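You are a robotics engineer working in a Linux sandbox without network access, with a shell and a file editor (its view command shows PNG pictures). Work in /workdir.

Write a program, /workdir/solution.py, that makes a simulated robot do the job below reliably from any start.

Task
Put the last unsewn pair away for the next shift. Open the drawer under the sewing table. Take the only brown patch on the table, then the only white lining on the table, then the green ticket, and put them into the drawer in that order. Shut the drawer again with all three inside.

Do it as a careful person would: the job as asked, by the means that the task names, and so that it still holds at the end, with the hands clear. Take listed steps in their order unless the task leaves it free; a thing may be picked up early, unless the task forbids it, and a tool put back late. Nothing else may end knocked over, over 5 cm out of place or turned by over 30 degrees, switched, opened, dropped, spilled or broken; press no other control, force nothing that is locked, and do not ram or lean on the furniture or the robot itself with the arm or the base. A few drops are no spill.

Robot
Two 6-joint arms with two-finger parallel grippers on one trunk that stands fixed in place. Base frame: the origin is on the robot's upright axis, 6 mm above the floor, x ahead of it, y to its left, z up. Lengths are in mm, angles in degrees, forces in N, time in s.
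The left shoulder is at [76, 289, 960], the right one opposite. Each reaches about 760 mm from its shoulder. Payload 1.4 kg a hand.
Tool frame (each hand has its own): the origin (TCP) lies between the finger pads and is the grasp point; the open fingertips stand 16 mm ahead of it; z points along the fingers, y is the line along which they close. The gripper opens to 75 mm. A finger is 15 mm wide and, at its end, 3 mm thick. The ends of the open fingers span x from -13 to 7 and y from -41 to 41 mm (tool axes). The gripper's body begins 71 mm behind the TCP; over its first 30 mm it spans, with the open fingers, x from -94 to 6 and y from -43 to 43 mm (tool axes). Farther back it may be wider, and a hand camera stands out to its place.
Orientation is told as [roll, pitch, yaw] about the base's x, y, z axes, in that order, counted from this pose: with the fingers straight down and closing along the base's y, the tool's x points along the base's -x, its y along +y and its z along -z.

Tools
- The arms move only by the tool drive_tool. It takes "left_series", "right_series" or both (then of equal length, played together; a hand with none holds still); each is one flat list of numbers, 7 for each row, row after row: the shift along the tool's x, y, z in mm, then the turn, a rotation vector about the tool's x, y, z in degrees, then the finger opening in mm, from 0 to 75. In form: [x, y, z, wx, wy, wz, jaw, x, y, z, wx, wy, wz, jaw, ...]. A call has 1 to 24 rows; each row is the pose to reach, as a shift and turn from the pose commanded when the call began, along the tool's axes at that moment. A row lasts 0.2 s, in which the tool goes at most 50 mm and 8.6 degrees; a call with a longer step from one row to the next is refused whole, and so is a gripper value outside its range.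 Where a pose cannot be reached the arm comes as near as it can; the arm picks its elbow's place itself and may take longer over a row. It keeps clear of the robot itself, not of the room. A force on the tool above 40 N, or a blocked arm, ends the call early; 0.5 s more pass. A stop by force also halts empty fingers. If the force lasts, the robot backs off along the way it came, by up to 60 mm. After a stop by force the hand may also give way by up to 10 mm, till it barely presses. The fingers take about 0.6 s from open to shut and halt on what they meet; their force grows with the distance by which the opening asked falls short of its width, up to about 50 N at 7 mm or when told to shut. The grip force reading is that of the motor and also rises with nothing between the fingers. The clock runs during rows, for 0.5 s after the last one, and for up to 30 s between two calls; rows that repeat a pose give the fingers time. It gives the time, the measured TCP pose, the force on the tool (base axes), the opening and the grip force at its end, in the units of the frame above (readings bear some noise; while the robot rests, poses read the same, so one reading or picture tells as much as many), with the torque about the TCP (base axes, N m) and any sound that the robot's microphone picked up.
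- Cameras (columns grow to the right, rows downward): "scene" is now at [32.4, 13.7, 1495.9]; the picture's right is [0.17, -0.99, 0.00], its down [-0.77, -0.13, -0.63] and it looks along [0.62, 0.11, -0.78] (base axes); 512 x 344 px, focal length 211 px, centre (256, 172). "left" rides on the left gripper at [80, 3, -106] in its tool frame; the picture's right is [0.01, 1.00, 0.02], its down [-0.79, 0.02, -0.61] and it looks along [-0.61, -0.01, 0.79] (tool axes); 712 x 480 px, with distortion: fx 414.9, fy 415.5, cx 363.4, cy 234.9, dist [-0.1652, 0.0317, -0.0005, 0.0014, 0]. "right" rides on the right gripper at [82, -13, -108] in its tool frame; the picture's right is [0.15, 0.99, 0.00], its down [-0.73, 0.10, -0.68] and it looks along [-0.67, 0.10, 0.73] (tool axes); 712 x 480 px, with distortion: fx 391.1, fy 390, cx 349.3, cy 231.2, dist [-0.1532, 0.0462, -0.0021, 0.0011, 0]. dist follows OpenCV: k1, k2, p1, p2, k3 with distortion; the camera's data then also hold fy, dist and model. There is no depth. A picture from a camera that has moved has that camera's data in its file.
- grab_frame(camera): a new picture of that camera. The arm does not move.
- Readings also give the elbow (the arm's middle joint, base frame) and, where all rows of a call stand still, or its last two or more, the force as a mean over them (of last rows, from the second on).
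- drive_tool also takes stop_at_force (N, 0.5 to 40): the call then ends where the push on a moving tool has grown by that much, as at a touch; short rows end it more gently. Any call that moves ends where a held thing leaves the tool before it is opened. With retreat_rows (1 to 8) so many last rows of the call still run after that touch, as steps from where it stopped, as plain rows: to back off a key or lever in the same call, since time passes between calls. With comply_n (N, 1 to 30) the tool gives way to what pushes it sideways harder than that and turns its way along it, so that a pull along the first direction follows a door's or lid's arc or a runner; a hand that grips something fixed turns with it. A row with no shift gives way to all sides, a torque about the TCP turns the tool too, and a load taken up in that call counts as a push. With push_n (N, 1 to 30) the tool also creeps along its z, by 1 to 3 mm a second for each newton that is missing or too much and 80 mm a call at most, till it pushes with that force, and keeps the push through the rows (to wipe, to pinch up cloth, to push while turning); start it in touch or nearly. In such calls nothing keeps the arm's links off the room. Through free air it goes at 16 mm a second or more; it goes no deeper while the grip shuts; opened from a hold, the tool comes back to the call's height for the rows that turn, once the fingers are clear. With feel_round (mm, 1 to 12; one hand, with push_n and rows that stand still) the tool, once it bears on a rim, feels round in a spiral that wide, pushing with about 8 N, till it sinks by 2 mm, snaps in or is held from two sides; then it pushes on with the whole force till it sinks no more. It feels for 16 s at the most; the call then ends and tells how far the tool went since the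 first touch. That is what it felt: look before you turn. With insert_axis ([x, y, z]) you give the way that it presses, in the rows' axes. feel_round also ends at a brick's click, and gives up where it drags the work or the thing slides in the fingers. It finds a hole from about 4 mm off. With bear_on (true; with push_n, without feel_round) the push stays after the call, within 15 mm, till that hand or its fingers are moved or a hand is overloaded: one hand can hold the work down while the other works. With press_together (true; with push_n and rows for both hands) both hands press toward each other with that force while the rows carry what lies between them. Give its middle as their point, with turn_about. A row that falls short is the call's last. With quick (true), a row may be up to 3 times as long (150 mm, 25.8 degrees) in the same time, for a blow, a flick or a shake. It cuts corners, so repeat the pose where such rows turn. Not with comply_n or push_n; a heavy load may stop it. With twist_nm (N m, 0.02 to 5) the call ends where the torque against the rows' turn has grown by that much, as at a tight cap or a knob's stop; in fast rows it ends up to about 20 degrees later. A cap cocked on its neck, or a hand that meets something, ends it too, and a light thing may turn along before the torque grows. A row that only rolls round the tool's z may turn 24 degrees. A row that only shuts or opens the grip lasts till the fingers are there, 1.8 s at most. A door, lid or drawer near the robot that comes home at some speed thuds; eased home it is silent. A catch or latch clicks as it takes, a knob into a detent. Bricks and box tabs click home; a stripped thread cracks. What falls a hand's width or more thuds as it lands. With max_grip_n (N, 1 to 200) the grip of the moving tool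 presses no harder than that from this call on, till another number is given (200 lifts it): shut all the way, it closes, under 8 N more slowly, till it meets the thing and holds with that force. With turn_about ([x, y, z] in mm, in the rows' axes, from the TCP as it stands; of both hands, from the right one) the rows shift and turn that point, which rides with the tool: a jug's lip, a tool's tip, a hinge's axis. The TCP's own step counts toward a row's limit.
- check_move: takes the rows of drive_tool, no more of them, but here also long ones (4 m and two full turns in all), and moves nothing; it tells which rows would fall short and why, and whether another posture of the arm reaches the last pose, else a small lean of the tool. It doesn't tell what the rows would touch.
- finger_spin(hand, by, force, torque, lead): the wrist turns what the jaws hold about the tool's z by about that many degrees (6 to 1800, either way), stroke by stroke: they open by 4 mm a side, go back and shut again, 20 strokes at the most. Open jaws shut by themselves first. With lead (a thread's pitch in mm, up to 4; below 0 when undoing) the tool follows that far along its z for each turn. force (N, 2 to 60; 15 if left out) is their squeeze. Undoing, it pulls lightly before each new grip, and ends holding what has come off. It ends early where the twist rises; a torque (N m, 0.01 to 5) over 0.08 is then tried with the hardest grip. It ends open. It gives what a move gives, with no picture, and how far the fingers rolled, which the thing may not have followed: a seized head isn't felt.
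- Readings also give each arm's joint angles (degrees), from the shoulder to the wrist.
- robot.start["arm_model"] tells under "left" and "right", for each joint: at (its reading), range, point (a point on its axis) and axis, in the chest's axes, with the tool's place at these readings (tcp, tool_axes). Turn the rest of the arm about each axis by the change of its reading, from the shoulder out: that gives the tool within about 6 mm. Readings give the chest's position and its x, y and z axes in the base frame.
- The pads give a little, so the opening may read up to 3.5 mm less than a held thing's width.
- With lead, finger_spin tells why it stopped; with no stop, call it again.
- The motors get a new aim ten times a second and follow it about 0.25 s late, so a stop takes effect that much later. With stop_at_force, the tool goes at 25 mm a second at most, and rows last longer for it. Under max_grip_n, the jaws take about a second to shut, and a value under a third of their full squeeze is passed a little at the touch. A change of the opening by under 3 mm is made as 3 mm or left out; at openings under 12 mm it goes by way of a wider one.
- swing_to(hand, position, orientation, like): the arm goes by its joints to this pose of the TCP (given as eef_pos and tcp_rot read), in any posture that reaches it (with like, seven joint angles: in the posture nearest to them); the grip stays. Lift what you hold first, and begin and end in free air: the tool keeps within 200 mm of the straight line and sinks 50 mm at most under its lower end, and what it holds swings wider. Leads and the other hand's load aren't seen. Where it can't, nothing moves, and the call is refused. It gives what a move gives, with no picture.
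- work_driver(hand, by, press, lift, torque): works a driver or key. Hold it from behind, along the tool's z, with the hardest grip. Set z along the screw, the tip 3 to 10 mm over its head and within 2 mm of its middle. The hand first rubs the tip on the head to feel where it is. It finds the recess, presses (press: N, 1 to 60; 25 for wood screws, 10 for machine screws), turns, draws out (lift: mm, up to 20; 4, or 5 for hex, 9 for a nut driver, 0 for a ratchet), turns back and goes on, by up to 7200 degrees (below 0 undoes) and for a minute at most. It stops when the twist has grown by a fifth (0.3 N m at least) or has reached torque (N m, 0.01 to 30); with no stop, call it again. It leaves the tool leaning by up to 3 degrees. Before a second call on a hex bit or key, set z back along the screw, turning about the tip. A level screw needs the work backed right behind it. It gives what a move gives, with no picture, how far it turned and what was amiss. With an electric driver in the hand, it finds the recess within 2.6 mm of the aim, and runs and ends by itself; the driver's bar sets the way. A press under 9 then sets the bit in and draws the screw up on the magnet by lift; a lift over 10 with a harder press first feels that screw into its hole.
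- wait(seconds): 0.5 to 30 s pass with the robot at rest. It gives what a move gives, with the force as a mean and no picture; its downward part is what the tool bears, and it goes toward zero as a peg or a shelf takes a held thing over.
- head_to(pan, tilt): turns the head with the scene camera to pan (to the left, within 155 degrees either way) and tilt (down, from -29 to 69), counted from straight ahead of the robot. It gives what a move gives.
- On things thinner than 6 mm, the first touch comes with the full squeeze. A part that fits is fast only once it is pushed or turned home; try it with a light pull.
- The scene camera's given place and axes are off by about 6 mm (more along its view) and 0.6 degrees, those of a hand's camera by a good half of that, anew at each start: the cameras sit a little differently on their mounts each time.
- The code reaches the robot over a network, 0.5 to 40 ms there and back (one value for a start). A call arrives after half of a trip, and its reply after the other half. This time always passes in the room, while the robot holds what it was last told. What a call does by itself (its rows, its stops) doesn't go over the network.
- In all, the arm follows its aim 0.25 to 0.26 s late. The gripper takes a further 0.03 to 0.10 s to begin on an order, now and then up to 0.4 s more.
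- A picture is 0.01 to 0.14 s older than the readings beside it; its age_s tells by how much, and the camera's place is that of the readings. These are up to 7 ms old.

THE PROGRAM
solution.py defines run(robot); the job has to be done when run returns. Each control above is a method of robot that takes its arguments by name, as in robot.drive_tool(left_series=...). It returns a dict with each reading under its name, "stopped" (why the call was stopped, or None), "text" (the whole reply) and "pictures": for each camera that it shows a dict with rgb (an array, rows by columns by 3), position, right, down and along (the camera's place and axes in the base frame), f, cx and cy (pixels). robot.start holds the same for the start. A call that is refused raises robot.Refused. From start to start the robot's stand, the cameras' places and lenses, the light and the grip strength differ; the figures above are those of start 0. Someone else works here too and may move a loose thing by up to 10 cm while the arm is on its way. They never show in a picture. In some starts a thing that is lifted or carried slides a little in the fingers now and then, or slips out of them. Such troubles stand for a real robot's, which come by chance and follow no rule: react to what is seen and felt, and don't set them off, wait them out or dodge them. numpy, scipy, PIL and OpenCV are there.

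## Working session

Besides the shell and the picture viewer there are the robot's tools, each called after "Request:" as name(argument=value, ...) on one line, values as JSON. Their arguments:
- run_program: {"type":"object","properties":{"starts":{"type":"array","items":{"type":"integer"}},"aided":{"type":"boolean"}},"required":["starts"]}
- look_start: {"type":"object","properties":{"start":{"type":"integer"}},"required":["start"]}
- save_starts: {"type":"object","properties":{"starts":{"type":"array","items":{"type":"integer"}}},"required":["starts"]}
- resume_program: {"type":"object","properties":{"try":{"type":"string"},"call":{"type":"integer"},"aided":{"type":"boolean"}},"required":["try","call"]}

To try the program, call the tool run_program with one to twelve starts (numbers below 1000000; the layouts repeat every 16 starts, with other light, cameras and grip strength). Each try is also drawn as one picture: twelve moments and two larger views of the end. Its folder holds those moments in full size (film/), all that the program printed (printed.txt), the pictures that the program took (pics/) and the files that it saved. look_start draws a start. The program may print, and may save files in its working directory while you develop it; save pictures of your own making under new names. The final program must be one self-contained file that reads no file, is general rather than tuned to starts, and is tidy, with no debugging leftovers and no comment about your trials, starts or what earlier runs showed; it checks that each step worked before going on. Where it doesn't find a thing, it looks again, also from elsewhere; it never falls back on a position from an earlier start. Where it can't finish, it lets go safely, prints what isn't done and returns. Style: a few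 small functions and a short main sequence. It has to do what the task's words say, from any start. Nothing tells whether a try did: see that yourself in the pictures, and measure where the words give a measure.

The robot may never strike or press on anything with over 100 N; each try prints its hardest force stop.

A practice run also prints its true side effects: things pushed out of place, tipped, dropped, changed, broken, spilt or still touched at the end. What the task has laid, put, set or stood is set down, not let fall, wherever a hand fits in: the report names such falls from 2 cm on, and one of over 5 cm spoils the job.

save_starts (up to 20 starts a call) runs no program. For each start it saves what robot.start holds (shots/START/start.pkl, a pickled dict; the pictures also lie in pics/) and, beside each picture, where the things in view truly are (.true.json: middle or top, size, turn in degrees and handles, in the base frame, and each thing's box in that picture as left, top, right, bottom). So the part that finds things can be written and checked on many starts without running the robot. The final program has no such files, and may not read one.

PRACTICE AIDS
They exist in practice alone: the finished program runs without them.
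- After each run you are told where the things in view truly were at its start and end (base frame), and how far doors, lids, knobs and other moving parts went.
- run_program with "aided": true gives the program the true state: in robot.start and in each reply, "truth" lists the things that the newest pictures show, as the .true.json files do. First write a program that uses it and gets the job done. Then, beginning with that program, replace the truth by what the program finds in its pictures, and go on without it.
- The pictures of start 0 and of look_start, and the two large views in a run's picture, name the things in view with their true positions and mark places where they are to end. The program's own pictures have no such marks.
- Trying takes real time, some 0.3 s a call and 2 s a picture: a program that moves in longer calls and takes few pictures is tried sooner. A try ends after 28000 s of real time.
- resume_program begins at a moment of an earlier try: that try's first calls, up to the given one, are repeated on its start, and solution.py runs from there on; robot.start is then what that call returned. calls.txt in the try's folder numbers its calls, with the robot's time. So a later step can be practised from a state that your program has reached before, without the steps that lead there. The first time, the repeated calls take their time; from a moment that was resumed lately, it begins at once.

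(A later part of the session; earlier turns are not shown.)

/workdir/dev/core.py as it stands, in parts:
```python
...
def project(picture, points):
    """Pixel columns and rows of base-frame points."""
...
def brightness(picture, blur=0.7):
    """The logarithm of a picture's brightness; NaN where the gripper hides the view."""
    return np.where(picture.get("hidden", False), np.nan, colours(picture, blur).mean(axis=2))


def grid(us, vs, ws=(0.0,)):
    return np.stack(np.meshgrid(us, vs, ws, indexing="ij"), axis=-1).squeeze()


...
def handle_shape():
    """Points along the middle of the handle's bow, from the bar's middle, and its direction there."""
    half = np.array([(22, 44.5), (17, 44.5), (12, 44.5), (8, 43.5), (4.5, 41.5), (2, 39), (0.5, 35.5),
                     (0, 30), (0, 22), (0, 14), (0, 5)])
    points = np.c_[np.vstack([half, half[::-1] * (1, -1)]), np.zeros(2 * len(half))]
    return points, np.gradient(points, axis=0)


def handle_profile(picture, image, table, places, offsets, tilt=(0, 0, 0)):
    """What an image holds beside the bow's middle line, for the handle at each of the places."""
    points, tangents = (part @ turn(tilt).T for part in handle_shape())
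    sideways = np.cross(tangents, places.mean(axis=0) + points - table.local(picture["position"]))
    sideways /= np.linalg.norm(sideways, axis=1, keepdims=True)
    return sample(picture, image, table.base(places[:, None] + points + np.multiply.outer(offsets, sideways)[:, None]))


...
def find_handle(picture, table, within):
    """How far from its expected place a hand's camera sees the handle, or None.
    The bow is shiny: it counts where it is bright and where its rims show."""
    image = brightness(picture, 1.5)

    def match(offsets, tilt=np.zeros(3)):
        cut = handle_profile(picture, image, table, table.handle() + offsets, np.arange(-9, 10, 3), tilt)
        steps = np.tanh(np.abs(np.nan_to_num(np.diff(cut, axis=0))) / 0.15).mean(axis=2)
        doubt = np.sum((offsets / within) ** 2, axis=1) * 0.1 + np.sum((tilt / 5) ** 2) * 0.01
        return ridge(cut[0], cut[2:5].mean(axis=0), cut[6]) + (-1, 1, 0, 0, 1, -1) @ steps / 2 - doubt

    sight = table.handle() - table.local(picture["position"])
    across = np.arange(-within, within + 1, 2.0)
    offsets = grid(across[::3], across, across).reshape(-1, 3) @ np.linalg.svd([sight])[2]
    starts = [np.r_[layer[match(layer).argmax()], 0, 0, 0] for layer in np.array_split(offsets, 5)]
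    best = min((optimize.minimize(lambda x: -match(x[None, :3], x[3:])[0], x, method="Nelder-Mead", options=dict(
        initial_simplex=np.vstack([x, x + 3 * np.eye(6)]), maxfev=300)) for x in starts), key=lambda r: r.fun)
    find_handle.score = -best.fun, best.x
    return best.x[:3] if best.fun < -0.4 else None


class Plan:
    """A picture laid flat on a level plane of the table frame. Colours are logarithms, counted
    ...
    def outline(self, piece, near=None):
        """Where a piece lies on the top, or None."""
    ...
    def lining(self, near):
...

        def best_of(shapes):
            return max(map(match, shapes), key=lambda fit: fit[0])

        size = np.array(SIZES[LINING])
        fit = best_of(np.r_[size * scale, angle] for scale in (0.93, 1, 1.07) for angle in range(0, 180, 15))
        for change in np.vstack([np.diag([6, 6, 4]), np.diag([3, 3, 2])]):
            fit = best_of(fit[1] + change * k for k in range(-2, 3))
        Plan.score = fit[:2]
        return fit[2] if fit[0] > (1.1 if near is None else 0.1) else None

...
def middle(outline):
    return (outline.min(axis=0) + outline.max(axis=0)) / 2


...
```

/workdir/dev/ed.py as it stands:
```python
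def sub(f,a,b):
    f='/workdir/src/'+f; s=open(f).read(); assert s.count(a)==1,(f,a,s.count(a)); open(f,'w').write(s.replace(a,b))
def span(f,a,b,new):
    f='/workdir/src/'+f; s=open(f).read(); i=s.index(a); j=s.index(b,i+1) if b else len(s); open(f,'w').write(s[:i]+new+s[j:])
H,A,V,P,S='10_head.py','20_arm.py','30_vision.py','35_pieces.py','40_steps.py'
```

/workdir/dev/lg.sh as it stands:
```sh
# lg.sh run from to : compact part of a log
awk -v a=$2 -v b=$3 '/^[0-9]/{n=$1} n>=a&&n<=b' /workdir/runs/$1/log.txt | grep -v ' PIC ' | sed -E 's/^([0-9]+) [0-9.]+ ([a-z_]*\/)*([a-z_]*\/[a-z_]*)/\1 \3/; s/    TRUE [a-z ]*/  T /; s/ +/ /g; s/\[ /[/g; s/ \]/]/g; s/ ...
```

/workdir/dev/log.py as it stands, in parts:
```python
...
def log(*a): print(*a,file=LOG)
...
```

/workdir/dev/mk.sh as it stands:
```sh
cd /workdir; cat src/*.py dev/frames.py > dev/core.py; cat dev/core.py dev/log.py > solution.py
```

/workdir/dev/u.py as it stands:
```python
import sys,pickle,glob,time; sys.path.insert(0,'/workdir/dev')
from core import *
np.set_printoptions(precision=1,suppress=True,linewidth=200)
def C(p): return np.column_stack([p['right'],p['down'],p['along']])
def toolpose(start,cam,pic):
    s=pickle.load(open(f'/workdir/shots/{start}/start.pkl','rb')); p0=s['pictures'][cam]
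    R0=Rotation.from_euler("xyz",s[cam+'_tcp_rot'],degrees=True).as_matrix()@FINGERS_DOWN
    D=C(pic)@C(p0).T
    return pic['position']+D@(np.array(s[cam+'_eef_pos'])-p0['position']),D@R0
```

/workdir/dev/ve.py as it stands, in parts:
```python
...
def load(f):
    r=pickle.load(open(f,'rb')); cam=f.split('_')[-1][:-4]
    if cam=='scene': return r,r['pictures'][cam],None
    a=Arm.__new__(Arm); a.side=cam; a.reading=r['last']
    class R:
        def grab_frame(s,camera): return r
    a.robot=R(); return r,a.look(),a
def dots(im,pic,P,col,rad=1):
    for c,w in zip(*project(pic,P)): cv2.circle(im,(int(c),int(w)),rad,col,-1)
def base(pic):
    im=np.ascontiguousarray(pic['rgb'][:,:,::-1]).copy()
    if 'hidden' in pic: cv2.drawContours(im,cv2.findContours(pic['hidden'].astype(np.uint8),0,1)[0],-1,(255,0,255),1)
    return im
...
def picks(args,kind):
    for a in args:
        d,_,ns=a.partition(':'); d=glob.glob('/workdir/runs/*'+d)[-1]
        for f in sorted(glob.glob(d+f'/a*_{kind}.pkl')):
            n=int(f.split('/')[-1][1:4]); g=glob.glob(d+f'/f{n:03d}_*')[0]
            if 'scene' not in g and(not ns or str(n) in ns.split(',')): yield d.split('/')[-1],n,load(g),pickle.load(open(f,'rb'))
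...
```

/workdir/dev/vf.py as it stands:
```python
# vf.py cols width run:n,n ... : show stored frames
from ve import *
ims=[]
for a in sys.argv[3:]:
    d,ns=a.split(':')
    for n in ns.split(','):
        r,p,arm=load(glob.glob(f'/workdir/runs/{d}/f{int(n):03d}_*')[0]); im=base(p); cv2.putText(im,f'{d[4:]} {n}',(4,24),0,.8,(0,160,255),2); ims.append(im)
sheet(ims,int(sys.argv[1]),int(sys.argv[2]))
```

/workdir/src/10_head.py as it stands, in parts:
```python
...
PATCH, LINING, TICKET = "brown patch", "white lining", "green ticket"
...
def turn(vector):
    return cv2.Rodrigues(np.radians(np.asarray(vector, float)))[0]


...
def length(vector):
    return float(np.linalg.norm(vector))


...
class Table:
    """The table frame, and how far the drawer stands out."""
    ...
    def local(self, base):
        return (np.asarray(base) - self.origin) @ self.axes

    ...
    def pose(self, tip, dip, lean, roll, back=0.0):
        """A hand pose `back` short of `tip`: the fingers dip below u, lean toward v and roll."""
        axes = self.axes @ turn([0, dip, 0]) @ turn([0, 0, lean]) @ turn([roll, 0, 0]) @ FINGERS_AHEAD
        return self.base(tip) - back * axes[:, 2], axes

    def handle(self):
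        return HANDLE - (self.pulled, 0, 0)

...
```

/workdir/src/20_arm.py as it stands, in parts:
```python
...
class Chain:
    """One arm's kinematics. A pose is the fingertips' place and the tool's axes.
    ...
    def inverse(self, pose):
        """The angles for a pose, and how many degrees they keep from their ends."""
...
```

View /workdir/dev/o.png

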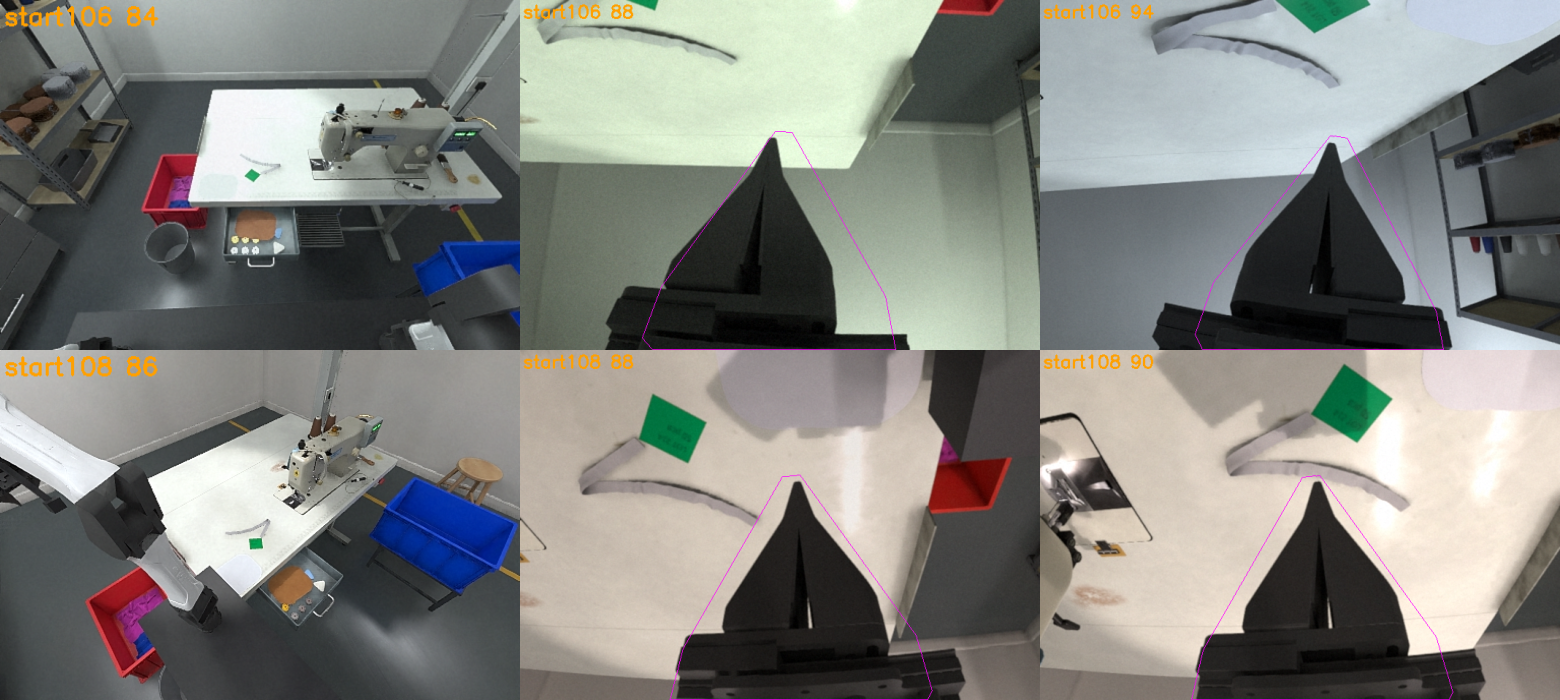

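```bash
cd /workdir/dev && cat ve.py t3.py ov.py; python3 vf.py 3 520 012_start103:82,93,95,97,99,101
```

```text
# view edge detections: ve.py out-cols run[:n,n..] ...
from u import *
import core
def load(f):
    r=pickle.load(open(f,'rb')); cam=f.split('_')[-1][:-4]
    if cam=='scene': return r,r['pictures'][cam],None
    a=Arm.__new__(Arm); a.side=cam; a.reading=r['last']
    class R:
        def grab_frame(s,camera): return r
    a.robot=R(); return r,a.look(),a
def dots(im,pic,P,col,rad=1):
    for c,w in zip(*project(pic,P)): cv2.circle(im,(int(c),int(w)),rad,col,-1)
def base(pic):
    im=np.ascontiguousarray(pic['rgb'][:,:,::-1]).copy()
    if 'hidden' in pic: cv2.drawContours(im,cv2.findContours(pic['hidden'].astype(np.uint8),0,1)[0],-1,(255,0,255),1)
    return im
def sheet(ims,cols,w=480):
    ims=[cv2.resize(i,(w,w*480//712),interpolation=cv2.INTER_AREA) for i in ims]
    while len(ims)%cols: ims.append(ims[0]*0)
    cv2.imwrite('/workdir/dev/o.png',np.vstack([np.hstack(ims[i:i+cols]) for i in range(0,len(ims),cols)]))
def picks(args,kind):
    for a in args:
        d,_,ns=a.partition(':'); d=glob.glob('/workdir/runs/*'+d)[-1]
        for f in sorted(glob.glob(d+f'/a*_{kind}.pkl')):
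            n=int(f.split('/')[-1][1:4]); g=glob.glob(d+f'/f{n:03d}_*')[0]
            if 'scene' not in g and(not ns or str(n) in ns.split(',')): yield d.split('/')[-1],n,load(g),pickle.load(open(f,'rb'))
if __name__=='__main__':
    ims=[]
    for d,n,(r,pic,arm),(t,ax,v,*rest) in picks(sys.argv[2:],'edge'):
        t=Table(**t); e=find_edge(pic,t,ax,v,*rest); im=base(pic); vs=np.arange(v-270,v+271,6)
        dots(im,pic,t.base(grid([0],vs)),(255,0,0))
        if e: dots(im,pic,e.base(grid([0],vs)),(0,0,255),2); dots(im,pic,e.base(grid([0],vs,[-40])),(0,200,255))
        cv2.putText(im,f'{d[4:]} {n} '+'%.2f %.0f %.1f'%find_edge.score,(4,24),0,.8,(0,160,0),2); ims.append(im)
    sheet(ims,int(sys.argv[1]))
from u import *
for i in list(range(16))+[16,17,19,23,28,29,32,39,44,45,1007,1015]:
    s=pickle.load(open(f'shots/{i}/start.pkl','rb')); T=Table(*FRAMES[i%16]); out=''
    for cam in ('scene','left','right'):
        t=time.time(); p=Plan(s['pictures'][cam],T); o=p.outline(LINING)
        out+=f" | {cam[0]} {Plan.score[0]:.2f} "+('none' if o is None else 'ok  ' if length(middle(o)-(76,170))<50 else 'BAD '+str(middle(o)))
    print('%4d'%i,out)
# overhang estimates against the truth
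from ve import *
name={PATCH:'brown patch',LINING:'white lining',TICKET:'green bundle ticket'}
cur=None
for d,n,(r,pic,arm),(t,ax,v,*rest) in picks(sys.argv[1:],'edge'):
    if ax!=0: continue
    T=Table(*r['T']); tr=r['alltruth'][name[r['piece']]]; c=T.local(tr['own_corners']); true=-c[:,0].min()
    if true<5: continue
    t=Table(**t); p,R=arm.pose(); drop=np.abs(R[2,:2])@(7.5,3)
    t=Table(t.origin,t.axes); t=t.shifted(UP*(t.local(p)[2]-drop)); e=find_edge(pic,t,0,v,*rest) or t
    tips=e.local(p)[:2]; pressed=any(l.startswith(f'{n-1} ') and 'aim' in l and int(l.split('aim [')[1].split(']')[0].split()[2])<-6 for l in open(f'/workdir/runs/{d}/log.txt'))
    if not pressed: continue
    o=Plan(pic,e).outline(r['piece'],tips)
    if cur!=(d,r['piece']): cur=(d,r['piece']); print('\n',d,r['piece'][6:],'cam',np.round(e.local(pic['position'])[::2]),end=' ')
    print(f"{n}: {true:.0f}>{-o[:,0].min() if o is not None else np.nan:.0f} c{T.local(tr['centre'])[0]:.0f}>{middle(o)[0] if o is not None else np.nan:.0f} t{tips[0]:.0f}",end=' | ')
```

View /workdir/dev/o.png

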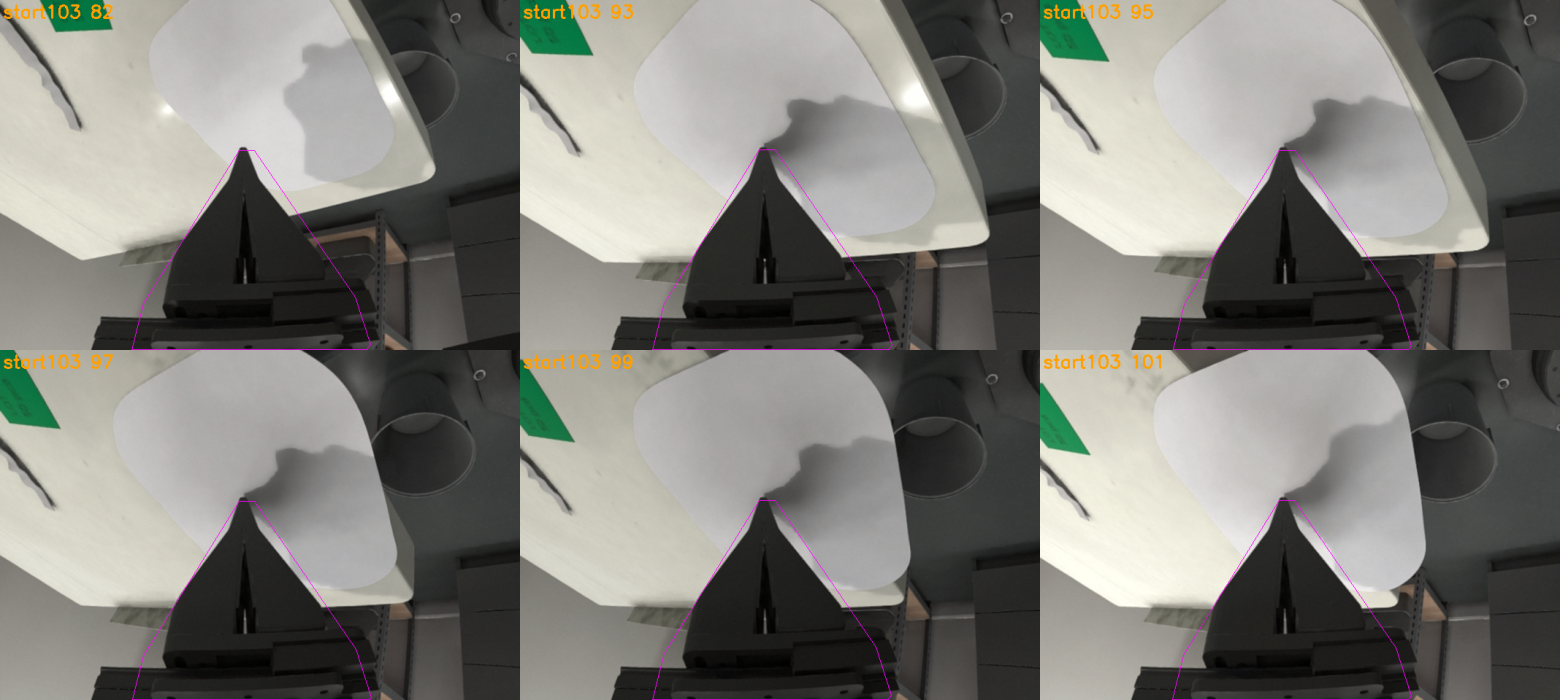

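```bash
cd /workdir && sh dev/lg.sh 012_start102 86 92 260 | grep -v '^ T'; echo; sh dev/lg.sh 012_start100 228 242 130 | grep -v '^ T'; echo;  sh dev/lg.sh 012_start111 212 226 150| grep -v '^ T'; echo; sh dev/lg.sh 012_start98 226 232 130; echo; sh dev/lg.sh 012_start105 234 242 130; echo; grep 'find_pull\|find_table' runs/012_start109/log.txt | cut -c1-120
```

```text
86 press_on/travel r [-192 130 401] aim [-3 1 -2] [48 2 -2] F [1 -1 3] w 0 40
87 press_on/travel r [71 169 158] aim [6 1 -82] [73 0 34] F [-3 0 0] w 0 40 !! right hand out of reach, approached as far as the arm can: row 13 (row 13: the arm can't take that pose from this posture; short by 12 mm and 1 degrees)
88 let_go/relax r [70 168 148] aim [1 1 10] [74 0 34] F [-2 0 -2] w 0 40
89 let_go/grip r [71 168 157] aim [0 1 1] [73 0 34] F [-1 -1 -1] w 29 0
90 let_go/shift r [70 173 172] aim [-13 -4 34] [72 0 34] F [2 0 -4] w 29 0 !! right hand out of reach, approached as far as the arm can: row 3 (row 3: joint 4 at its end (1 is at the shoulder); short by 7 mm and 0 degrees)
91 park/travel r [-262 -55 393] aim [4 -1 5] [56 -26 33] F [0 -2 2] w 29 0
92 park/travel r [-631 -87 395] aim [7 2 4] [120 -31 138] F [-1 0 2] w 29 0

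228 shut_drawer/move_drawer r [-20 10 -91] aim [9 -5 -3] [42 17 89] F [-7 1 7] w 9 59
229 touch/shift r [-13 10 -90] aim [8 -4 -3] [42 17 89] F [-7 0 6] w 9 58
230 touch/shift r [-8 10 -90] aim [8 -5 -3] [41 17 89] F [-6 1 5] w 9 59
231 touch/shift r [-1 10 -90] aim [8 -4 -4] [41 17 89] F [-7 0 5] w 9 59
232 touch/shift r [3 10 -89] aim [8 -5 -4] [41 17 89] F [-8 1 7] w 9 59
233 touch/shift r [3 10 -90] aim [14 -5 -3] [42 17 89] F [-14 1 10] w 9 58
234 touch/shift r [3 10 -91] aim [20 -5 -3] [43 18 89] F [-17 2 12] w 9 59
235 move_drawer/relax r [2 9 -89] aim [1 1 -1] [42 18 89] F [2 -1 -1] w 9 58
236 move_drawer/grip r [3 10 -91] aim [1 1 0] [43 18 89] F [0 0 -1] w 29 0
237 move_drawer/shift r [-31 -4 -64] aim [0 0 6] [43 18 89] F [3 0 -4] w 29 0
238 let_go/relax r [-31 -3 -65] aim [0 -1 1] [43 18 89] F [-2 1 2] w 29 0
239 let_go/grip r [-31 -3 -64] aim [0 0 0] [43 18 89] F [0 -1 -1] w 29 0
240 let_go/shift r [-66 -18 -37] aim [0 -1 5] [44 18 89] F [2 -1 -3] w 29 0
241 park/travel r [-457 -310 250] aim [-3 0 4] [73 -36 107] F [0 -1 -2] w 29 0
242 park/travel r [-661 -61 414] aim [0 4 2] [122 -29 143] F [0 -2 0] w 29 0

212 grip_handle/travel r [-98 -129 84] aim [-2 0 -4] [79 2 -46] F [2 0 2] w 46 0
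213 grip_handle/travel r [-203 -11 -14] aim [-2 0 -2] [89 0 -89] F [1 3 -1] w 46 0
 > find_handle 0.89 [-5 26 -29 0 0 0]
215 grip_handle/reach r [-214 32 -81] aim [0 0 -2] [80 0 -89] F [0 -4 3] w 34 0
 > find_handle 0.79 [13 -15 -16 1 0 1]
217 grip_handle/reach r [-184 19 -105] aim [-10 -3 -35] [76 -2 -90] F [-1 1 2] w 34 0 !! stops so far: 1, the hardest at 40 N stopped in row 6 (right 
218 grip_handle/grip r [-178 21 -104] aim [-6 -3 -1] [75 -2 -89] F [1 0 -1] w 10 57 !! stops so far: 1, the hardest at 40 N
219 shut_drawer/move_drawer r [-0 17 -93] aim [-10 -4 -43] [38 -4 -90] F [2 2 0] w 9 56 !! stops so far: 2, the hardest at 40 N stopped in row 15 (rig
220 touch/shift r [0 16 -93] aim [5 1 0] [38 -4 -90] F [-6 -2 6] w 9 57 !! stops so far: 2, the hardest at 40 N
221 touch/shift r [1 16 -93] aim [11 1 1] [38 -4 -90] F [-13 -5 11] w 9 57 !! stops so far: 2, the hardest at 40 N
222 touch/shift r [6 15 -93] aim [12 1 0] [38 -4 -90] F [-11 -4 11] w 9 57 !! stops so far: 2, the hardest at 40 N
223 touch/shift r [6 15 -93] aim [17 2 1] [38 -4 -90] F [-19 -5 14] w 9 57 !! stops so far: 2, the hardest at 40 N
224 touch/shift r [6 14 -93] aim [23 2 0] [38 -5 -90] F [-24 -4 17] w 9 57 !! stops so far: 2, the hardest at 40 N
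225 move_drawer/relax r [5 15 -92] aim [1 -1 -1] [38 -5 -90] F [0 3 0] w 9 57 !! stops so far: 2, the hardest at 40 N
226 move_drawer/grip r [-1 13 -99] aim [8 2 6] [39 -5 -90] F [-3 1 1] w 30 0 !! stops so far: 2, the hardest at 40 N

226 shut_drawer/move_drawer r [-11 -7 -100] aim [15 2 2] [42 1 91] F [-12 1 10] w 9 54
227 touch/shift r [-5 -7 -100] aim [15 3 2] [42 0 91] F [-13 3 9] w 9 54
228 touch/shift r [0 -7 -100] aim [15 3 2] [41 1 91] F [-12 1 8] w 9 54
229 touch/shift r [5 -8 -100] aim [16 3 2] [41 1 91] F [-16 4 10] w 9 55
230 touch/shift r [5 -7 -100] aim [22 2 2] [42 1 91] F [-22 6 14] w 9 54
231 touch/shift r [3 -7 -99] aim [30 2 1] [43 3 91] F [1 -1 -1] w 9 54 !! stops so far: 1, the hardest at 40 N stopped in row 8 (r
232 move_drawer/relax r [3 -7 -99] aim [0 0 0] [43 3 91] F [-1 0 0] w 9 54 !! stops so far: 1, the hardest at 40 N

234 touch/shift r [-25 13 -92] aim [26 -11 5] [41 32 90] F [-13 0 8] w 9 50
235 touch/shift r [-18 13 -92] aim [25 -10 5] [41 32 90] F [-13 2 9] w 9 50
236 touch/shift r [-11 14 -92] aim [25 -11 4] [40 32 90] F [-13 1 9] w 9 50
237 touch/shift r [-6 14 -92] aim [26 -11 4] [40 32 90] F [-14 3 9] w 9 50
238 touch/shift r [-1 14 -92] aim [26 -11 4] [40 32 90] F [-15 3 7] w 9 50
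239 touch/shift r [-0 14 -92] aim [32 -11 5] [40 33 90] F [-26 11 15] w 9 50
240 touch/shift r [-2 14 -91] aim [39 -12 4] [40 33 90] F [1 1 0] w 9 50 !! stops so far: 1, the hardest at 40 N stopped in row 6 
241 move_drawer/relax r [-2 14 -91] aim [0 0 0] [40 33 90] F [-2 0 1] w 9 50 !! stops so far: 1, the hardest at 40 N
242 move_drawer/grip r [-2 14 -92] aim [0 0 1] [40 33 90] F [-2 1 1] w 29 0 !! stops so far: 1, the hardest at 40 N

      > find_table 0.76 [ 1.5 -7.6 -3.9] [ 0.   0.  -0.2]
      > find_table 0.82 [ 0.7 -0.3 -3.9] [ 0.   0.  -0.2]
      > find_pull (np.float64(25.0), np.float64(-2.0)) 0.84 [-25.  -2.   0.]
      > find_pull None 0.14 [-198.    0.    0.]
      > find_pull None 0.15 [-198.    0.    0.]
      > find_pull None 0.16 [-212.    2.    0.]
      > find_pull None 0.16 [-212.    2.    0.]
      > find_pull None 0.14 [-212.    2.    0.]
      > find_pull None 0.13 [-212.    2.    0.]
      > find_pull None 0.15 [-198.    0.    0.]
      > find_pull (np.float64(-0.0), np.float64(2.0)) 0.79 [0. 2. 0.]
```

```bash
cd /workdir/dev && cat vh.py; python3 vh.py 3 012_start111:214,216 012_start104:213,215,216 012_start109:217,218,219,220; cp o.png o1.png; python3 vf.py 3 480 012_start109:28 012_start108:29 012_start106:28; python3 -c "
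import cv2,numpy as np
a=cv2.imread('o1.png');b=cv2.imread('o.png');cv2.imwrite('o.png',np.vstack([a,cv2.resize(b,(a.shape[1],b.shape[0]*a.shape[1]//b.shape[1]))]))"
```

```text
# view handle detections
from ve import *
ims=[]
for d,n,(r,pic,arm),(t,w) in picks(sys.argv[2:],'handle'):
    t=Table(**t); o=find_handle(pic,t,w); im=base(pic); x=find_handle.score[1]
    dots(im,pic,t.base(t.handle()+handle_shape()[0]),(255,0,0),2)
    dots(im,pic,t.base(t.handle()+x[:3]+handle_shape()[0]@turn(x[3:]).T),(0,0,255),2)
    im=im[:290,250:470].copy(); e=Table(*r['T']).local(t.base(t.handle()+x[:3]))-HANDLE+(r['alltruth']['table drawer']['now'],0,0)
    for k,s in enumerate([f'{d[9:]} {n} %.2f '%find_handle.score[0],str(np.round(e).astype(int)),str(np.round(x[3:]).astype(int))]): cv2.putText(im,s,(4,245+k*20),0,.6,(0,255,255),2)
    ims.append(cv2.resize(im,None,fx=.72,fy=.72,interpolation=cv2.INTER_AREA))
cols=int(sys.argv[1])
while len(ims)%cols: ims.append(ims[0]*0)
cv2.imwrite('/workdir/dev/o.png',np.vstack([np.hstack(ims[i:i+cols]) for i in range(0,len(ims),cols)]))
```

View /workdir/dev/o.png

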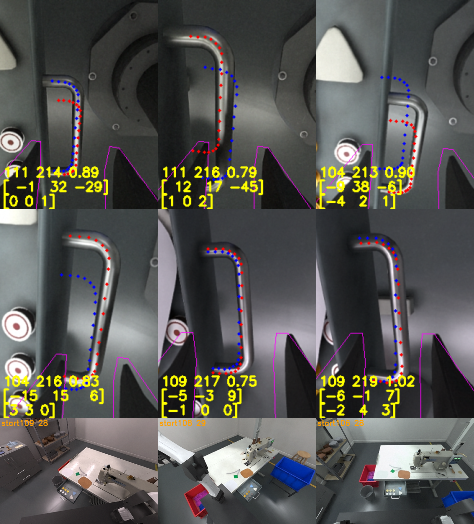

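```bash
cd /workdir/dev && cat > h2.py <<'E'
from ve import *
import multiprocessing as mp
def fh(picture, table, within):
    image = brightness(picture, 1.5)
    sight = table.handle() - table.local(picture["position"])
    frame = np.linalg.svd([sight])[2]
    def match(offsets, tilt=np.zeros(3)):
        cut = handle_profile(picture, image, table, table.handle() + offsets, np.arange(-9, 10, 3), tilt)
        steps = np.tanh(np.abs(np.diff(cut, axis=0)) / 0.15)
        fits = np.tensordot((-1, 1, .3, .3, 1, -1), steps, 1) / 2 + 0.5*np.tanh((cut[2:5].mean(axis=0) - np.maximum(cut[0], cut[6])) / 0.4)
        fits = np.nan_to_num(fits, nan=0.3)
        parts = np.array([fits[:, :7].mean(1), fits[:, 7:-7].mean(1), fits[:, -7:].mean(1)])
        doubt = np.sum((offsets @ frame.T / within) ** 2 * (0.3, 0.1, 0.1), axis=1) + np.sum((tilt / 5) ** 2) * 0.01
        return parts.mean(0) + parts.min(0) - doubt
    across = np.arange(-within, within + 1, 2.0)
    offsets = grid(across[::3], across, across).reshape(-1, 3) @ frame
    starts = [np.r_[layer[match(layer).argmax()], 0, 0, 0] for layer in np.array_split(offsets, 5)]
    rs = sorted((optimize.minimize(lambda x: -match(x[None, :3], x[3:])[0], x, method="Nelder-Mead", options=dict(
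        initial_simplex=np.vstack([x, x + 3 * np.eye(6)]), maxfev=300)) for x in starts), key=lambda r: r.fun)
    other=[-r.fun for r in rs if length(r.x[:3]-rs[0].x[:3])>12]
    return -rs[0].fun, rs[0].x, other[0] if other else 0, rs[0].x[:3]@sight/length(sight)
def one(a):
    d,n,(r,pic,arm),(t,w)=a
    t=Table(**t)
    if w<30:  # second view: judge it from the head's frame too
        t=Table(*r['table']); w=40
    find_handle(pic,t,w); old=find_handle.score
    s,x,o,dep=fh(pic,t,w); im=base(pic)
    dots(im,pic,t.base(t.handle()+x[:3]+handle_shape()[0]@turn(x[3:]).T),(0,0,255),3)
    c=int(project(pic,t.base(t.handle()+x[:3]))[0]); c=np.clip(c,70,640)
    im=im[:290,c-70:c+70].copy(); cv2.putText(im,f'{d[9:]}',(2,282),0,1,(0,255,255),2)
    return d,n,s,x,o,dep,old,cv2.resize(im,None,fx=.5,fy=.5,interpolation=cv2.INTER_AREA)
L=[(d,n,(r,pic,None),a) for d,n,(r,pic,arm),a in picks([p.split('/')[-1] for g in sys.argv[1:] for p in sorted(glob.glob('/workdir/runs/'+g+'*'))],'handle')]
R=mp.Pool(4).map(one,L)
for a,b in zip(R[::2],R[1::2]):
    e=length(a[3][:3]-b[3][:3]); eo=length(a[6][1][:3]-b[6][1][:3])
    if e>9 or eo>9 or min(a[2]-a[4],b[2]-b[4])<.15 or min(a[2],b[2])<.9: print(a[0],a[1],'%.2f(%.2f) %.2f(%.2f)'%(a[2],a[4],b[2],b[4]),np.round(a[3][:3]),np.round(b[3][:3]),'diff %.0f old %.0f'%(e,eo))
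print(len(R),'score',np.percentile([r[2] for r in R],[0,10,50]).round(2).tolist(),'depth',np.percentile([r[5] for r in R],[0,10,50,90,100]),'diff',np.percentile([length(a[3][:3]-b[3][:3]) for a,b in zip(R[::2],R[1::2])],[50,90,100]))
ims=[r[-1] for r in R]; cols=20
while len(ims)%cols: ims.append(ims[0]*0)
cv2.imwrite('/workdir/dev/o.png',np.vstack([np.hstack(ims[i:i+cols]) for i in range(0,len(ims),cols)]))
E
time OMP_NUM_THREADS=1 python3 h2.py 010 011 012
```

```text
010_start0 9 1.41(1.30) 1.38(1.26) [ 10.  -1. -28.] [ -2. -14. -13.] diff 23 old 20
010_start0 197 1.24(1.16) 1.00(0.99) [ -1.  -2. -24.] [  2.  -5. -15.] diff 10 old 69
010_start0 211 2.95(2.82) 2.66(2.38) [-12.  -1.   3.] [-10.  -6.  -4.] diff 9 old 2
010_start2 9 1.82(1.71) 1.79(1.66) [ 12.  -8. -17.] [  3.  -5. -10.] diff 12 old 6
010_start2 203 1.80(1.62) 2.01(1.86) [  9.  -6. -12.] [ 1. -6. -6.] diff 10 old 13
010_start5 9 2.36(2.28) 1.80(1.63) [ -7.   1. -11.] [ -3.   6. -14.] diff 7 old 7
011_start0 208 1.38(1.28) 1.86(1.36) [ -4. -13. -11.] [ -1. -11. -13.] diff 4 old 3
011_start12 16 1.93(1.65) 1.88(1.57) [2. 8. 6.] [3. 7. 4.] diff 3 old 10
011_start14 22 2.37(2.22) 2.51(2.19) [-24. -24.  12.] [-25. -23.   9.] diff 3 old 6
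011_start14 257 1.69(1.52) 1.83(1.23) [-19.  -1.  18.] [-20.  -0.   8.] diff 10 old 15
011_start3 10 1.35(1.20) 1.20(1.11) [ -2. -10.  25.] [  3. -21.  24.] diff 12 old 14
011_start3 230 2.13(2.07) 1.66(1.38) [ 6. -3. 20.] [  7. -13.  20.] diff 9 old 24
011_start5 9 2.33(2.26) 1.67(1.61) [ -4.   8. -14.] [-11. -10.  -1.] diff 23 old 4
011_start5 212 2.32(1.56) 1.65(1.55) [-14.   1.  -2.] [-12.   0.  -4.] diff 3 old 17
012_start100 12 2.53(2.11) 2.19(1.69) [ 18.   2. -14.] [12.  7. -8.] diff 10 old 4
012_start100 220 3.09(0.88) 2.54(2.25) [ 8. -3. -2.] [ 10.  -1. -13.] diff 12 old 6
012_start103 12 1.83(1.76) 1.63(1.46) [-10.  14.  12.] [4. 8. 1.] diff 19 old 14
012_start104 213 1.37(1.36) 2.03(1.18) [-11.  13.  13.] [-16.  13.  13.] diff 6 old 24
012_start106 12 2.42(2.33) 1.87(1.72) [-1. -4. -7.] [-0. -5. -9.] diff 2 old 3
012_start108 11 1.69(1.65) 1.72(1.49) [ -3. -14.   3.] [  2. -15.  -2.] diff 7 old 7
012_start109 217 1.66(1.58) 1.97(1.61) [-8. -5. 20.] [-5. -0.  9.] diff 12 old 3
012_start110 12 2.25(2.17) 2.25(1.85) [-6. 11.  7.] [-9. 10.  7.] diff 3 old 11
012_start110 217 2.61(2.53) 2.65(2.63) [-11.  -7.  18.] [-14.  -8.  17.] diff 3 old 5
012_start111 13 2.53(2.45) 2.46(2.28) [-10.   0.  10.] [-2. -5.  1.] diff 13 old 7
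012_start111 214 1.51(1.48) 1.71(1.07) [-1.  4. -8.] [-5.  3.  6.] diff 15 old 40
012_start98 12 2.56(2.33) 1.89(1.74) [  9.  10. -10.] [ 14.   3. -12.] diff 9 old 6
012_start98 219 2.85(2.54) 2.32(2.15) [ 5. 12.  1.] [10.  5. -9.] diff 14 old 13
88 score [1.0, 1.6, 2.29] depth [-22.1 -10.4   0.1  10.5  24.3] diff [ 5.6 13.9 23. ]
real	2m9.582s
user	3m46.605s
sys	0m23.977s
```

View /workdir/dev/o.png

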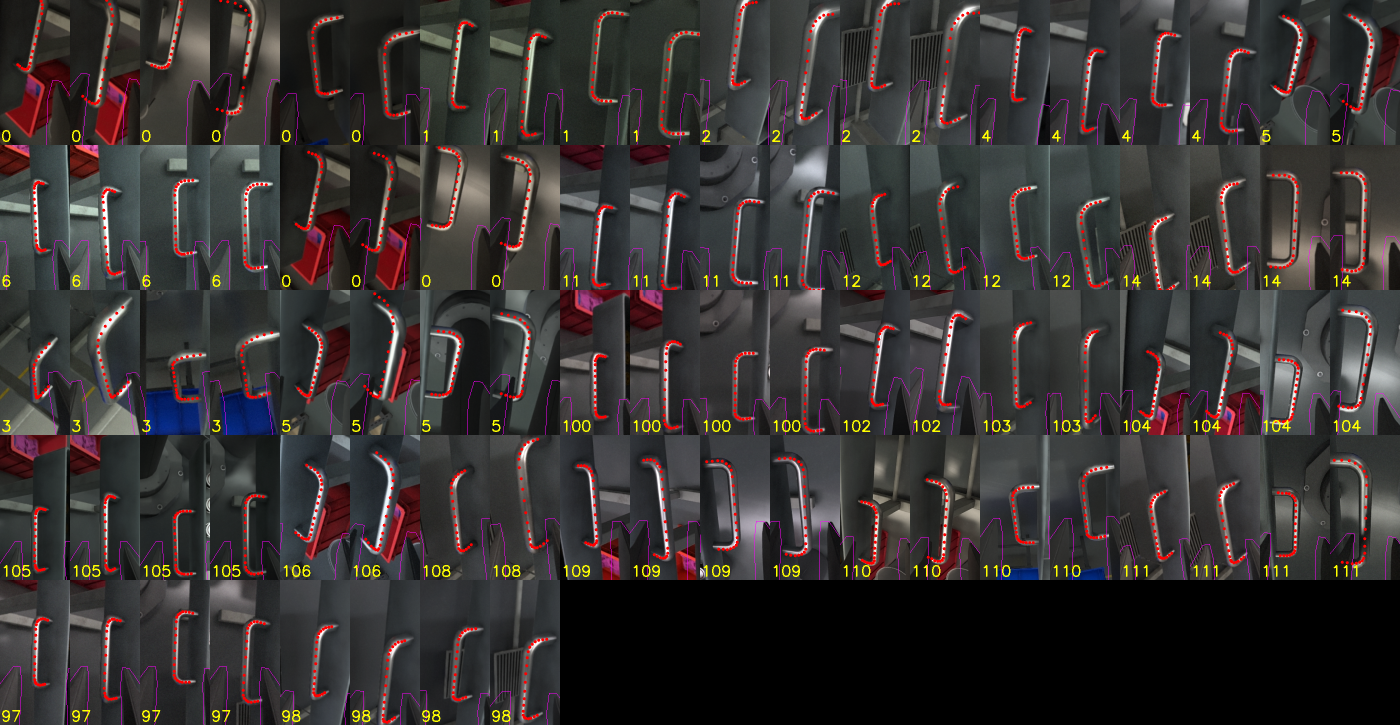

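```bash
cd /workdir/dev && cat > /tmp/c2.py <<'E'
import sys; sys.path.insert(0,'/workdir/dev')
from ve import *
s=pickle.load(open('/workdir/shots/6/start.pkl','rb'))
for f in sorted(glob.glob('/workdir/runs/012_start102/f*_right.pkl'))[::3]:
    r,p,a=load(f); c=Chain(s,'right'); q,sp=c.inverse(a.pose())
    print(f[-13:-10],q,np.array(r['last']['right_joint angles']))
print(s['arm_model']['right']['range'])
T=Table(*r['T'])
for tip,st in(((71,169,158),(73,0,34)),((64,171,190),(73,0,34)),((77,170,76),(75,0,35)),((77,170,146),(75,0,35)),((77,170,226),(75,0,35))):
    print(c.inverse(T.pose(tip,*st)))
E
python3 /tmp/c2.py; sed -n '87p' ../runs/012_start102/calls.txt | cut -c1-300
```

```text
012 [ 0.6 53.7 22.2  3.9 51.9 38.5] [  0.6  53.8   0.  112.1   3.9  38.1  38.5]
031 [ 28.7  61.9 -41.   41.7  -7.8 -63.9] [ 28.8  61.9   0.   49.   41.6  97.8 -63.9]
044 [ 32.3  55.6 -17.5  21.5 -11.3 -61.7] [ 32.3  55.7   0.   72.5  21.6 101.3 -61.6]
050 [ 32.3  53.1 -12.5  18.7 -11.2 -61.7] [ 32.4  53.1   0.   77.6  18.6 101.3 -61.7]
059 [ -2.   45.8  40.7 -53.5  41.1  67.1] [ -2.   45.9   0.  130.7 -53.5  48.9  67.1]
[[-148.0, 173.0], [-88.0, 118.0], [0.0, 0.0], [2.0, 175.0], [-88.0, 88.0], [2.0, 178.0], [-118.0, 118.0]]
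(array([ 48.4,  63.3, -73.7,  83.4,  -1. ,  37.3]), np.float64(-19.416421282867844))
(array([ 48.6,  61.1, -76.2,  88.2,  -1.1,  37.6]), np.float64(-22.0))
(array([ 48.3,  59.9, -48.2,  63.2,  -0.9,  38.3]), np.float64(6.086355012668495))
(array([ 48.3,  66.3, -76.2,  85. ,  -0.9,  38.3]), np.float64(-22.0))
(array([ 48.3,  58.8, -76.2,  92.5,  -0.9,  38.3]), np.float64(-22.0))
87 136.1 s drive_tool
```

```bash
cd /workdir && cat > dev/mv.py <<'E'
# did a piece lie elsewhere than usual when the hand first came over it?
import sys,re,glob,numpy as np
home={'brown':(70,-120),'white':(76,170),'green':(129,31.5)}
for a in sys.argv[1:]:
  for d in sorted(glob.glob('/workdir/runs/'+a+'*')):
    L=open(d+'/log.txt').read().split('\n'); seen=set()
    for i,l in enumerate(L):
        if 'press_on PIC' in l or 'see_overhang PIC' in l:
            m=re.match(r'    TRUE (brown|white|green)[a-z ]*\[([^\]]*)\]',L[i+1])
            if m and (m[1],'press' in l) not in seen:
                seen.add((m[1],'press' in l)); e=np.array(m[2].split(),float)[:2]-home[m[1]]
                if np.hypot(*e)>9: print(d[-12:],l,m[1],e.round())
E
python3 dev/mv.py 010 011 012; sh dev/lg.sh 012_start102 26 31 150 | grep -v 'travel\|pull'
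```

```text
s/010_start0 141 slide_to_edge/press_on PIC right green [ 6. -7.]
s/010_start0 153 slide_to_edge/see_overhang PIC right green [11. -7.]
s/010_start2 41 slide_to_edge/see_overhang PIC right brown [ 8. -5.]
s/010_start2 158 slide_to_edge/see_overhang PIC left green [  6. -11.]
s/010_start4 155 slide_to_edge/see_overhang PIC left green [ 3. -9.]
s/010_start5 96 slide_to_edge/see_overhang PIC right white [9. 2.]
s/010_start5 303 slide_to_edge/press_on PIC left green [28. -8.]
s/010_start5 315 slide_to_edge/see_overhang PIC left green [ 31. -12.]
s/010_start6 90 slide_to_edge/see_overhang PIC left white [  3. -11.]
s/011_start0 41 slide_to_edge/see_overhang PIC right brown [9. 0.]
s/011_start0 146 slide_to_edge/press_on PIC right green [ 9. -9.]
s/011_start0 157 slide_to_edge/see_overhang PIC right green [13. -9.]
/011_start11 40 slide_to_edge/see_overhang PIC right brown [ 9. -4.]
/011_start11 164 slide_to_edge/see_overhang PIC right green [ 9. -2.]
/011_start12 104 slide_to_edge/see_overhang PIC left white [-0. 10.]
/011_start12 150 slide_to_edge/press_on PIC left green [  6. -10.]
/011_start12 161 slide_to_edge/see_overhang PIC left green [  6. -10.]
s/011_start3 38 slide_to_edge/see_overhang PIC right brown [ 7. 10.]
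s/011_start3 102 slide_to_edge/see_overhang PIC right white [ 3. 10.]
s/011_start3 164 slide_to_edge/press_on PIC right green [19. 20.]
s/011_start3 175 slide_to_edge/see_overhang PIC right green [22. 25.]
012_start100 152 slide_to_edge/press_on PIC left green [  7. -10.]
012_start100 163 slide_to_edge/see_overhang PIC left green [  8. -15.]
012_start105 159 slide_to_edge/press_on PIC right green [  9. -10.]
012_start105 171 slide_to_edge/see_overhang PIC right green [ 16. -10.]
012_start110 152 slide_to_edge/press_on PIC right green [20. 36.]
012_start110 164 slide_to_edge/see_overhang PIC right green [25. 38.]
012_start111 160 slide_to_edge/see_overhang PIC right green [11. -3.]
/012_start97 148 slide_to_edge/press_on PIC left green [ 6. -9.]
/012_start97 160 slide_to_edge/see_overhang PIC left green [  8. -15.]
/012_start98 101 slide_to_edge/see_overhang PIC left white [  3. -10.]
 T 198.7
 T [70 -119 0] top 0 1 [28 -43 0] [3 -176 0] [113 -197 0] [138 -64 0]
 T [75 170 0] top 0 1 [24 238 0] [18 107 0] [132 108 0] [132 233 0]
 T [129 31 0] top 0 1 [125 67 0] [92 28 0] [133 -3 0] [167 37 0]
 > in_drawer brown patch False
 > outline brown patch [-4 -206] [144 -36] mid [70 -121]
 > choose the table's edge right [-70 18 0 90 -100 70] room 30
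 > choose the piece right [65 0 -35] room 30
 T [70 -119 0] top 0 1 [28 -43 0] [3 -176 0] [113 -197 0] [138 -64 0]
 > outline brown patch [12 -208] [190 -14] mid [101 -111]
 > choose the piece right [65 -15 -50] room 30
 T [70 -119 0] top 0 1 [28 -43 0] [3 -176 0] [113 -197 0] [138 -64 0]
 > outline brown patch [6 -194] [170 -14] mid [88 -104]
```

```bash
cd /workdir && cat > dev/es.py <<'E'
# edge estimates within each slide: score(%):u
import sys,re,glob,numpy as np
for a in sys.argv[2:]:
  for d in sorted(glob.glob('/workdir/runs/'+a+'*')):
    L=open(d+'/log.txt').read().split('\n'); S=[]
    for i,l in enumerate(L):
        if 'choose the piece' in l: S.append([l.split('piece ')[1][0]+''.join(l.split('[')[1].split(']')[0].split()[-1:]),'',[]])
        if '> find_edge' in l and any('see_overhang PIC' in x for x in L[i-2:i]):
            S[-1][1]=L[i+1].split()[2][0]; u=re.search(r'\[ *(\S+)',l); S[-1][2].append((float(l.split()[2]),float(u[1]) if u else np.nan))
    for st,p,e in S:
        if not e: continue
        u=np.array([x[1] for x in e[:-1]]); 
        if np.nanmax(u)-np.nanmin(u)>float(sys.argv[1]) or p=='w' and e[0][0]<.2: print(d.split('start')[1],p,st,*['%d:%.0f'%(100*s,x) for s,x in e])
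E
python3 dev/es.py 7 011 012 2>/dev/null
```

```text
0 w l-50 3:nan 1:nan 13:-3 19:-1 19:-0 18:-4 16:-0 18:-1
11 w r35 3:nan 2:nan 7:4 9:2 9:-1 9:1 9:2 8:4 8:2 9:2 11:0
12 w l35 3:nan 7:4 10:4 7:3 6:nan 7:3 11:7
14 w r50 4:nan 9:1 23:-0 23:1 23:1 36:3
3 w r35 6:nan 11:6 16:8 17:8 15:10 15:6 17:4 20:8 19:9 19:11 16:9 19:10
5 w r35 10:4 15:7 22:6 25:3 24:7 24:7 25:5 24:3 27:6 30:8
5 g l35 11:3 43:0 43:-3 47:-5 42:-9 46:-10 48:-10 48:-9 49:-10 49:-11 48:-5
100 g l35 9:27 3:nan 46:4 48:3 48:5 53:4 55:4 55:3 51:8
103 w r-50 14:-4 9:-1 8:-33 8:-54 9:-70 8:-93 8:-115 5:nan
104 w l-35 9:-4 7:22 19:-1 32:-2 32:-2 34:-2 30:0
105 w r-35 8:-9 6:nan 8:-20 6:nan 9:-17 17:-4 39:2 49:4 50:4 50:4 50:4 50:4 47:5
109 w l50 3:nan 14:-2 16:0 15:4 13:1 17:4 31:3
110 w r35 2:nan 1:nan 17:6 20:9 14:9 17:8 17:9
111 w r35 2:nan 6:nan 11:-2 10:3 12:-5 12:-7 15:2
97 w r35 10:-4 14:-1 24:-6 25:-4 27:-3 24:-4 24:-2 31:-4
97 g l35 3:nan 3:nan 30:1 42:0 44:-2 47:-4 48:-6 51:-7 46:1
98 w l-35 10:-6 11:-6 18:-7 20:-8 20:-8 22:-9 22:-8 28:-4
```

```bash
cd /workdir/dev && cat > l2.py <<'E'
# lining fits in head and hover pictures
from ve import *
import multiprocessing as mp
def one(f):
    r,pic,arm=load(f); T=Table(*r['T']); t=Table(*r['table']); c=T.local(r['alltruth']['white lining']['centre'])
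    p=Plan(pic,t); 
    keep={}
    o=p.outline(LINING); o=Plan.rim
    e=T.local(t.base((*middle(o),0)))[:2]-c[:2]
    return f.split('start')[1].replace('.pkl',''),arm is None,c[2]>-20,Plan.score[0],e,Plan.score[1]
F=[]
for d in [p for g in sys.argv[1:] for p in sorted(glob.glob('/workdir/runs/'+g+'*'))]:
    seen=set()
    for f in sorted(glob.glob(d+'/f*.pkl')):
        r=pickle.load(open(f,'rb')); k=(r['piece'],'scene' in f)
        if r['piece'] in(LINING,TICKET) and k not in seen and('scene' in f or r['piece']==LINING and 'press_on' in r['tag']): seen.add(k); F.append(f)
R=mp.Pool(4).map(one,F)
for name,h,on in(('head',1,1),('head, gone',1,0),('hover',0,1)):
    print(name,*[f"{r[0].split('/')[0]}:{r[3]:.2f}"+(f"({r[4][0]:.0f},{r[4][1]:.0f})" if on else '') for r in sorted(R,key=lambda r:r[3]) if r[1]==h and r[2]==on])
E
python3 - <<'E'
import sys; sys.path.insert(0,'/workdir/dev')
from ed import *
sub(P,'Plan.score = fit[:2]','Plan.score, Plan.rim = fit[:2], fit[2]')
E
sh mk.sh; time OMP_NUM_THREADS=1 python3 l2.py 010 011 012; grep -h -A2 'take PIC' ../runs/01[12]*/log.txt | grep find_edge | awk '{print $3,$4}' | sort -n | head -12 | tr '\n' ';'
```

```text
head 106:0.73(-10,4) 6:0.78(87,-449) 108:1.08(1,-3) 12:1.10(-4,-15) 111:1.22(1,5) 103:1.32(5,-4) 109:1.42(-0,-3) 110:1.46(-1,5) 3:1.60(-1,14) 102:1.64(3,1) 14:1.72(24,5) 104:1.72(5,-3) 11:1.74(-1,8) 0:1.76(-2,8) 0:1.78(-2,8) 105:1.91(-3,11) 4:2.00(-3,-4) 98:2.02(-1,-10) 100:2.11(-8,5) 5:2.16(7,-3) 5:2.23(7,-3) 97:2.24(-2,-4) 2:2.29(-0,6) 1:2.39(-4,0)
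head, gone 100:0.59 105:0.61 97:0.64 5:0.67 5:0.67 98:0.69 14:0.70 2:0.71 4:0.71 104:0.73 11:0.74 110:0.76 6:0.77 1:0.77 12:0.77 111:0.84 0:0.92 0:0.93 3:0.94 109:0.96
hover 103:1.11(25,32) 3:1.16(27,-22) 12:1.19(6,11) 4:1.28(-3,10) 11:1.39(1,2) 100:1.47(-2,13) 6:1.47(10,-20) 0:1.48(-2,-4) 111:1.54(9,3) 0:1.54(-4,-4) 97:1.57(-14,-6) 109:1.60(-6,-7) 14:1.61(12,2) 98:1.65(-3,-4) 1:1.67(-6,-4) 110:1.75(17,5) 105:1.79(9,3) 5:1.80(7,1) 5:1.84(7,1) 2:1.99(2,-0) 104:2.03(5,1)
0.11 -33;0.15 -16;0.17 -8;0.18 -15;0.19 -12;0.19 -8;0.20 3;0.21 2;0.22 -13;0.22 -9;0.23 -1;0.23 -14;
real	1m12.468s
user	1m33.956s
sys	0m2.502s
```

```bash
cd /workdir/dev && cat > l3.py <<'E'
from ve import *
ims=[]
for a in sys.argv[1:]:
    d,n=a.split(':'); r,pic,arm=load(glob.glob(f'/workdir/runs/{d}/f{int(n):03d}_*')[0]); p=Plan(pic,Table(*r['table'])); p.outline(LINING)
    col=[]
    for f,k in((p.tint,1500),(p.light,500)):
        im=np.uint8(np.clip(np.nan_to_num(f,nan=-9)*k+128,0,255)); im=cv2.cvtColor(im,cv2.COLOR_GRAY2BGR)
        for q in Plan.rim[::4]: cv2.circle(im,(int((q[1]+360)/2),int((q[0]+190)/2)),1,(0,0,255),-1)
        col.append(im[80:230,130:][::-1,::-1])
    im=np.vstack(col).copy(); cv2.putText(im,f'{d[9:]} %.2f'%Plan.score[0],(2,14),0,.5,(0,255,255),1); ims.append(im)
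cv2.imwrite('o.png',np.hstack(ims))
E
ls ../runs/010_start6/f0[67]*scene*; python3 l3.py 012_start106:84 010_start6:$(ls ../runs/010_start6/f0[67]*scene* | tail -1 | sed 's/.*f0\(..\)_.*/\1/') 012_start108:86 012_start111:86 012_start103:82 011_start3:85 011_start12:91
```

```text
../runs/010_start6/f075_scene.pkl
../runs/010_start6/f076_scene.pkl
```

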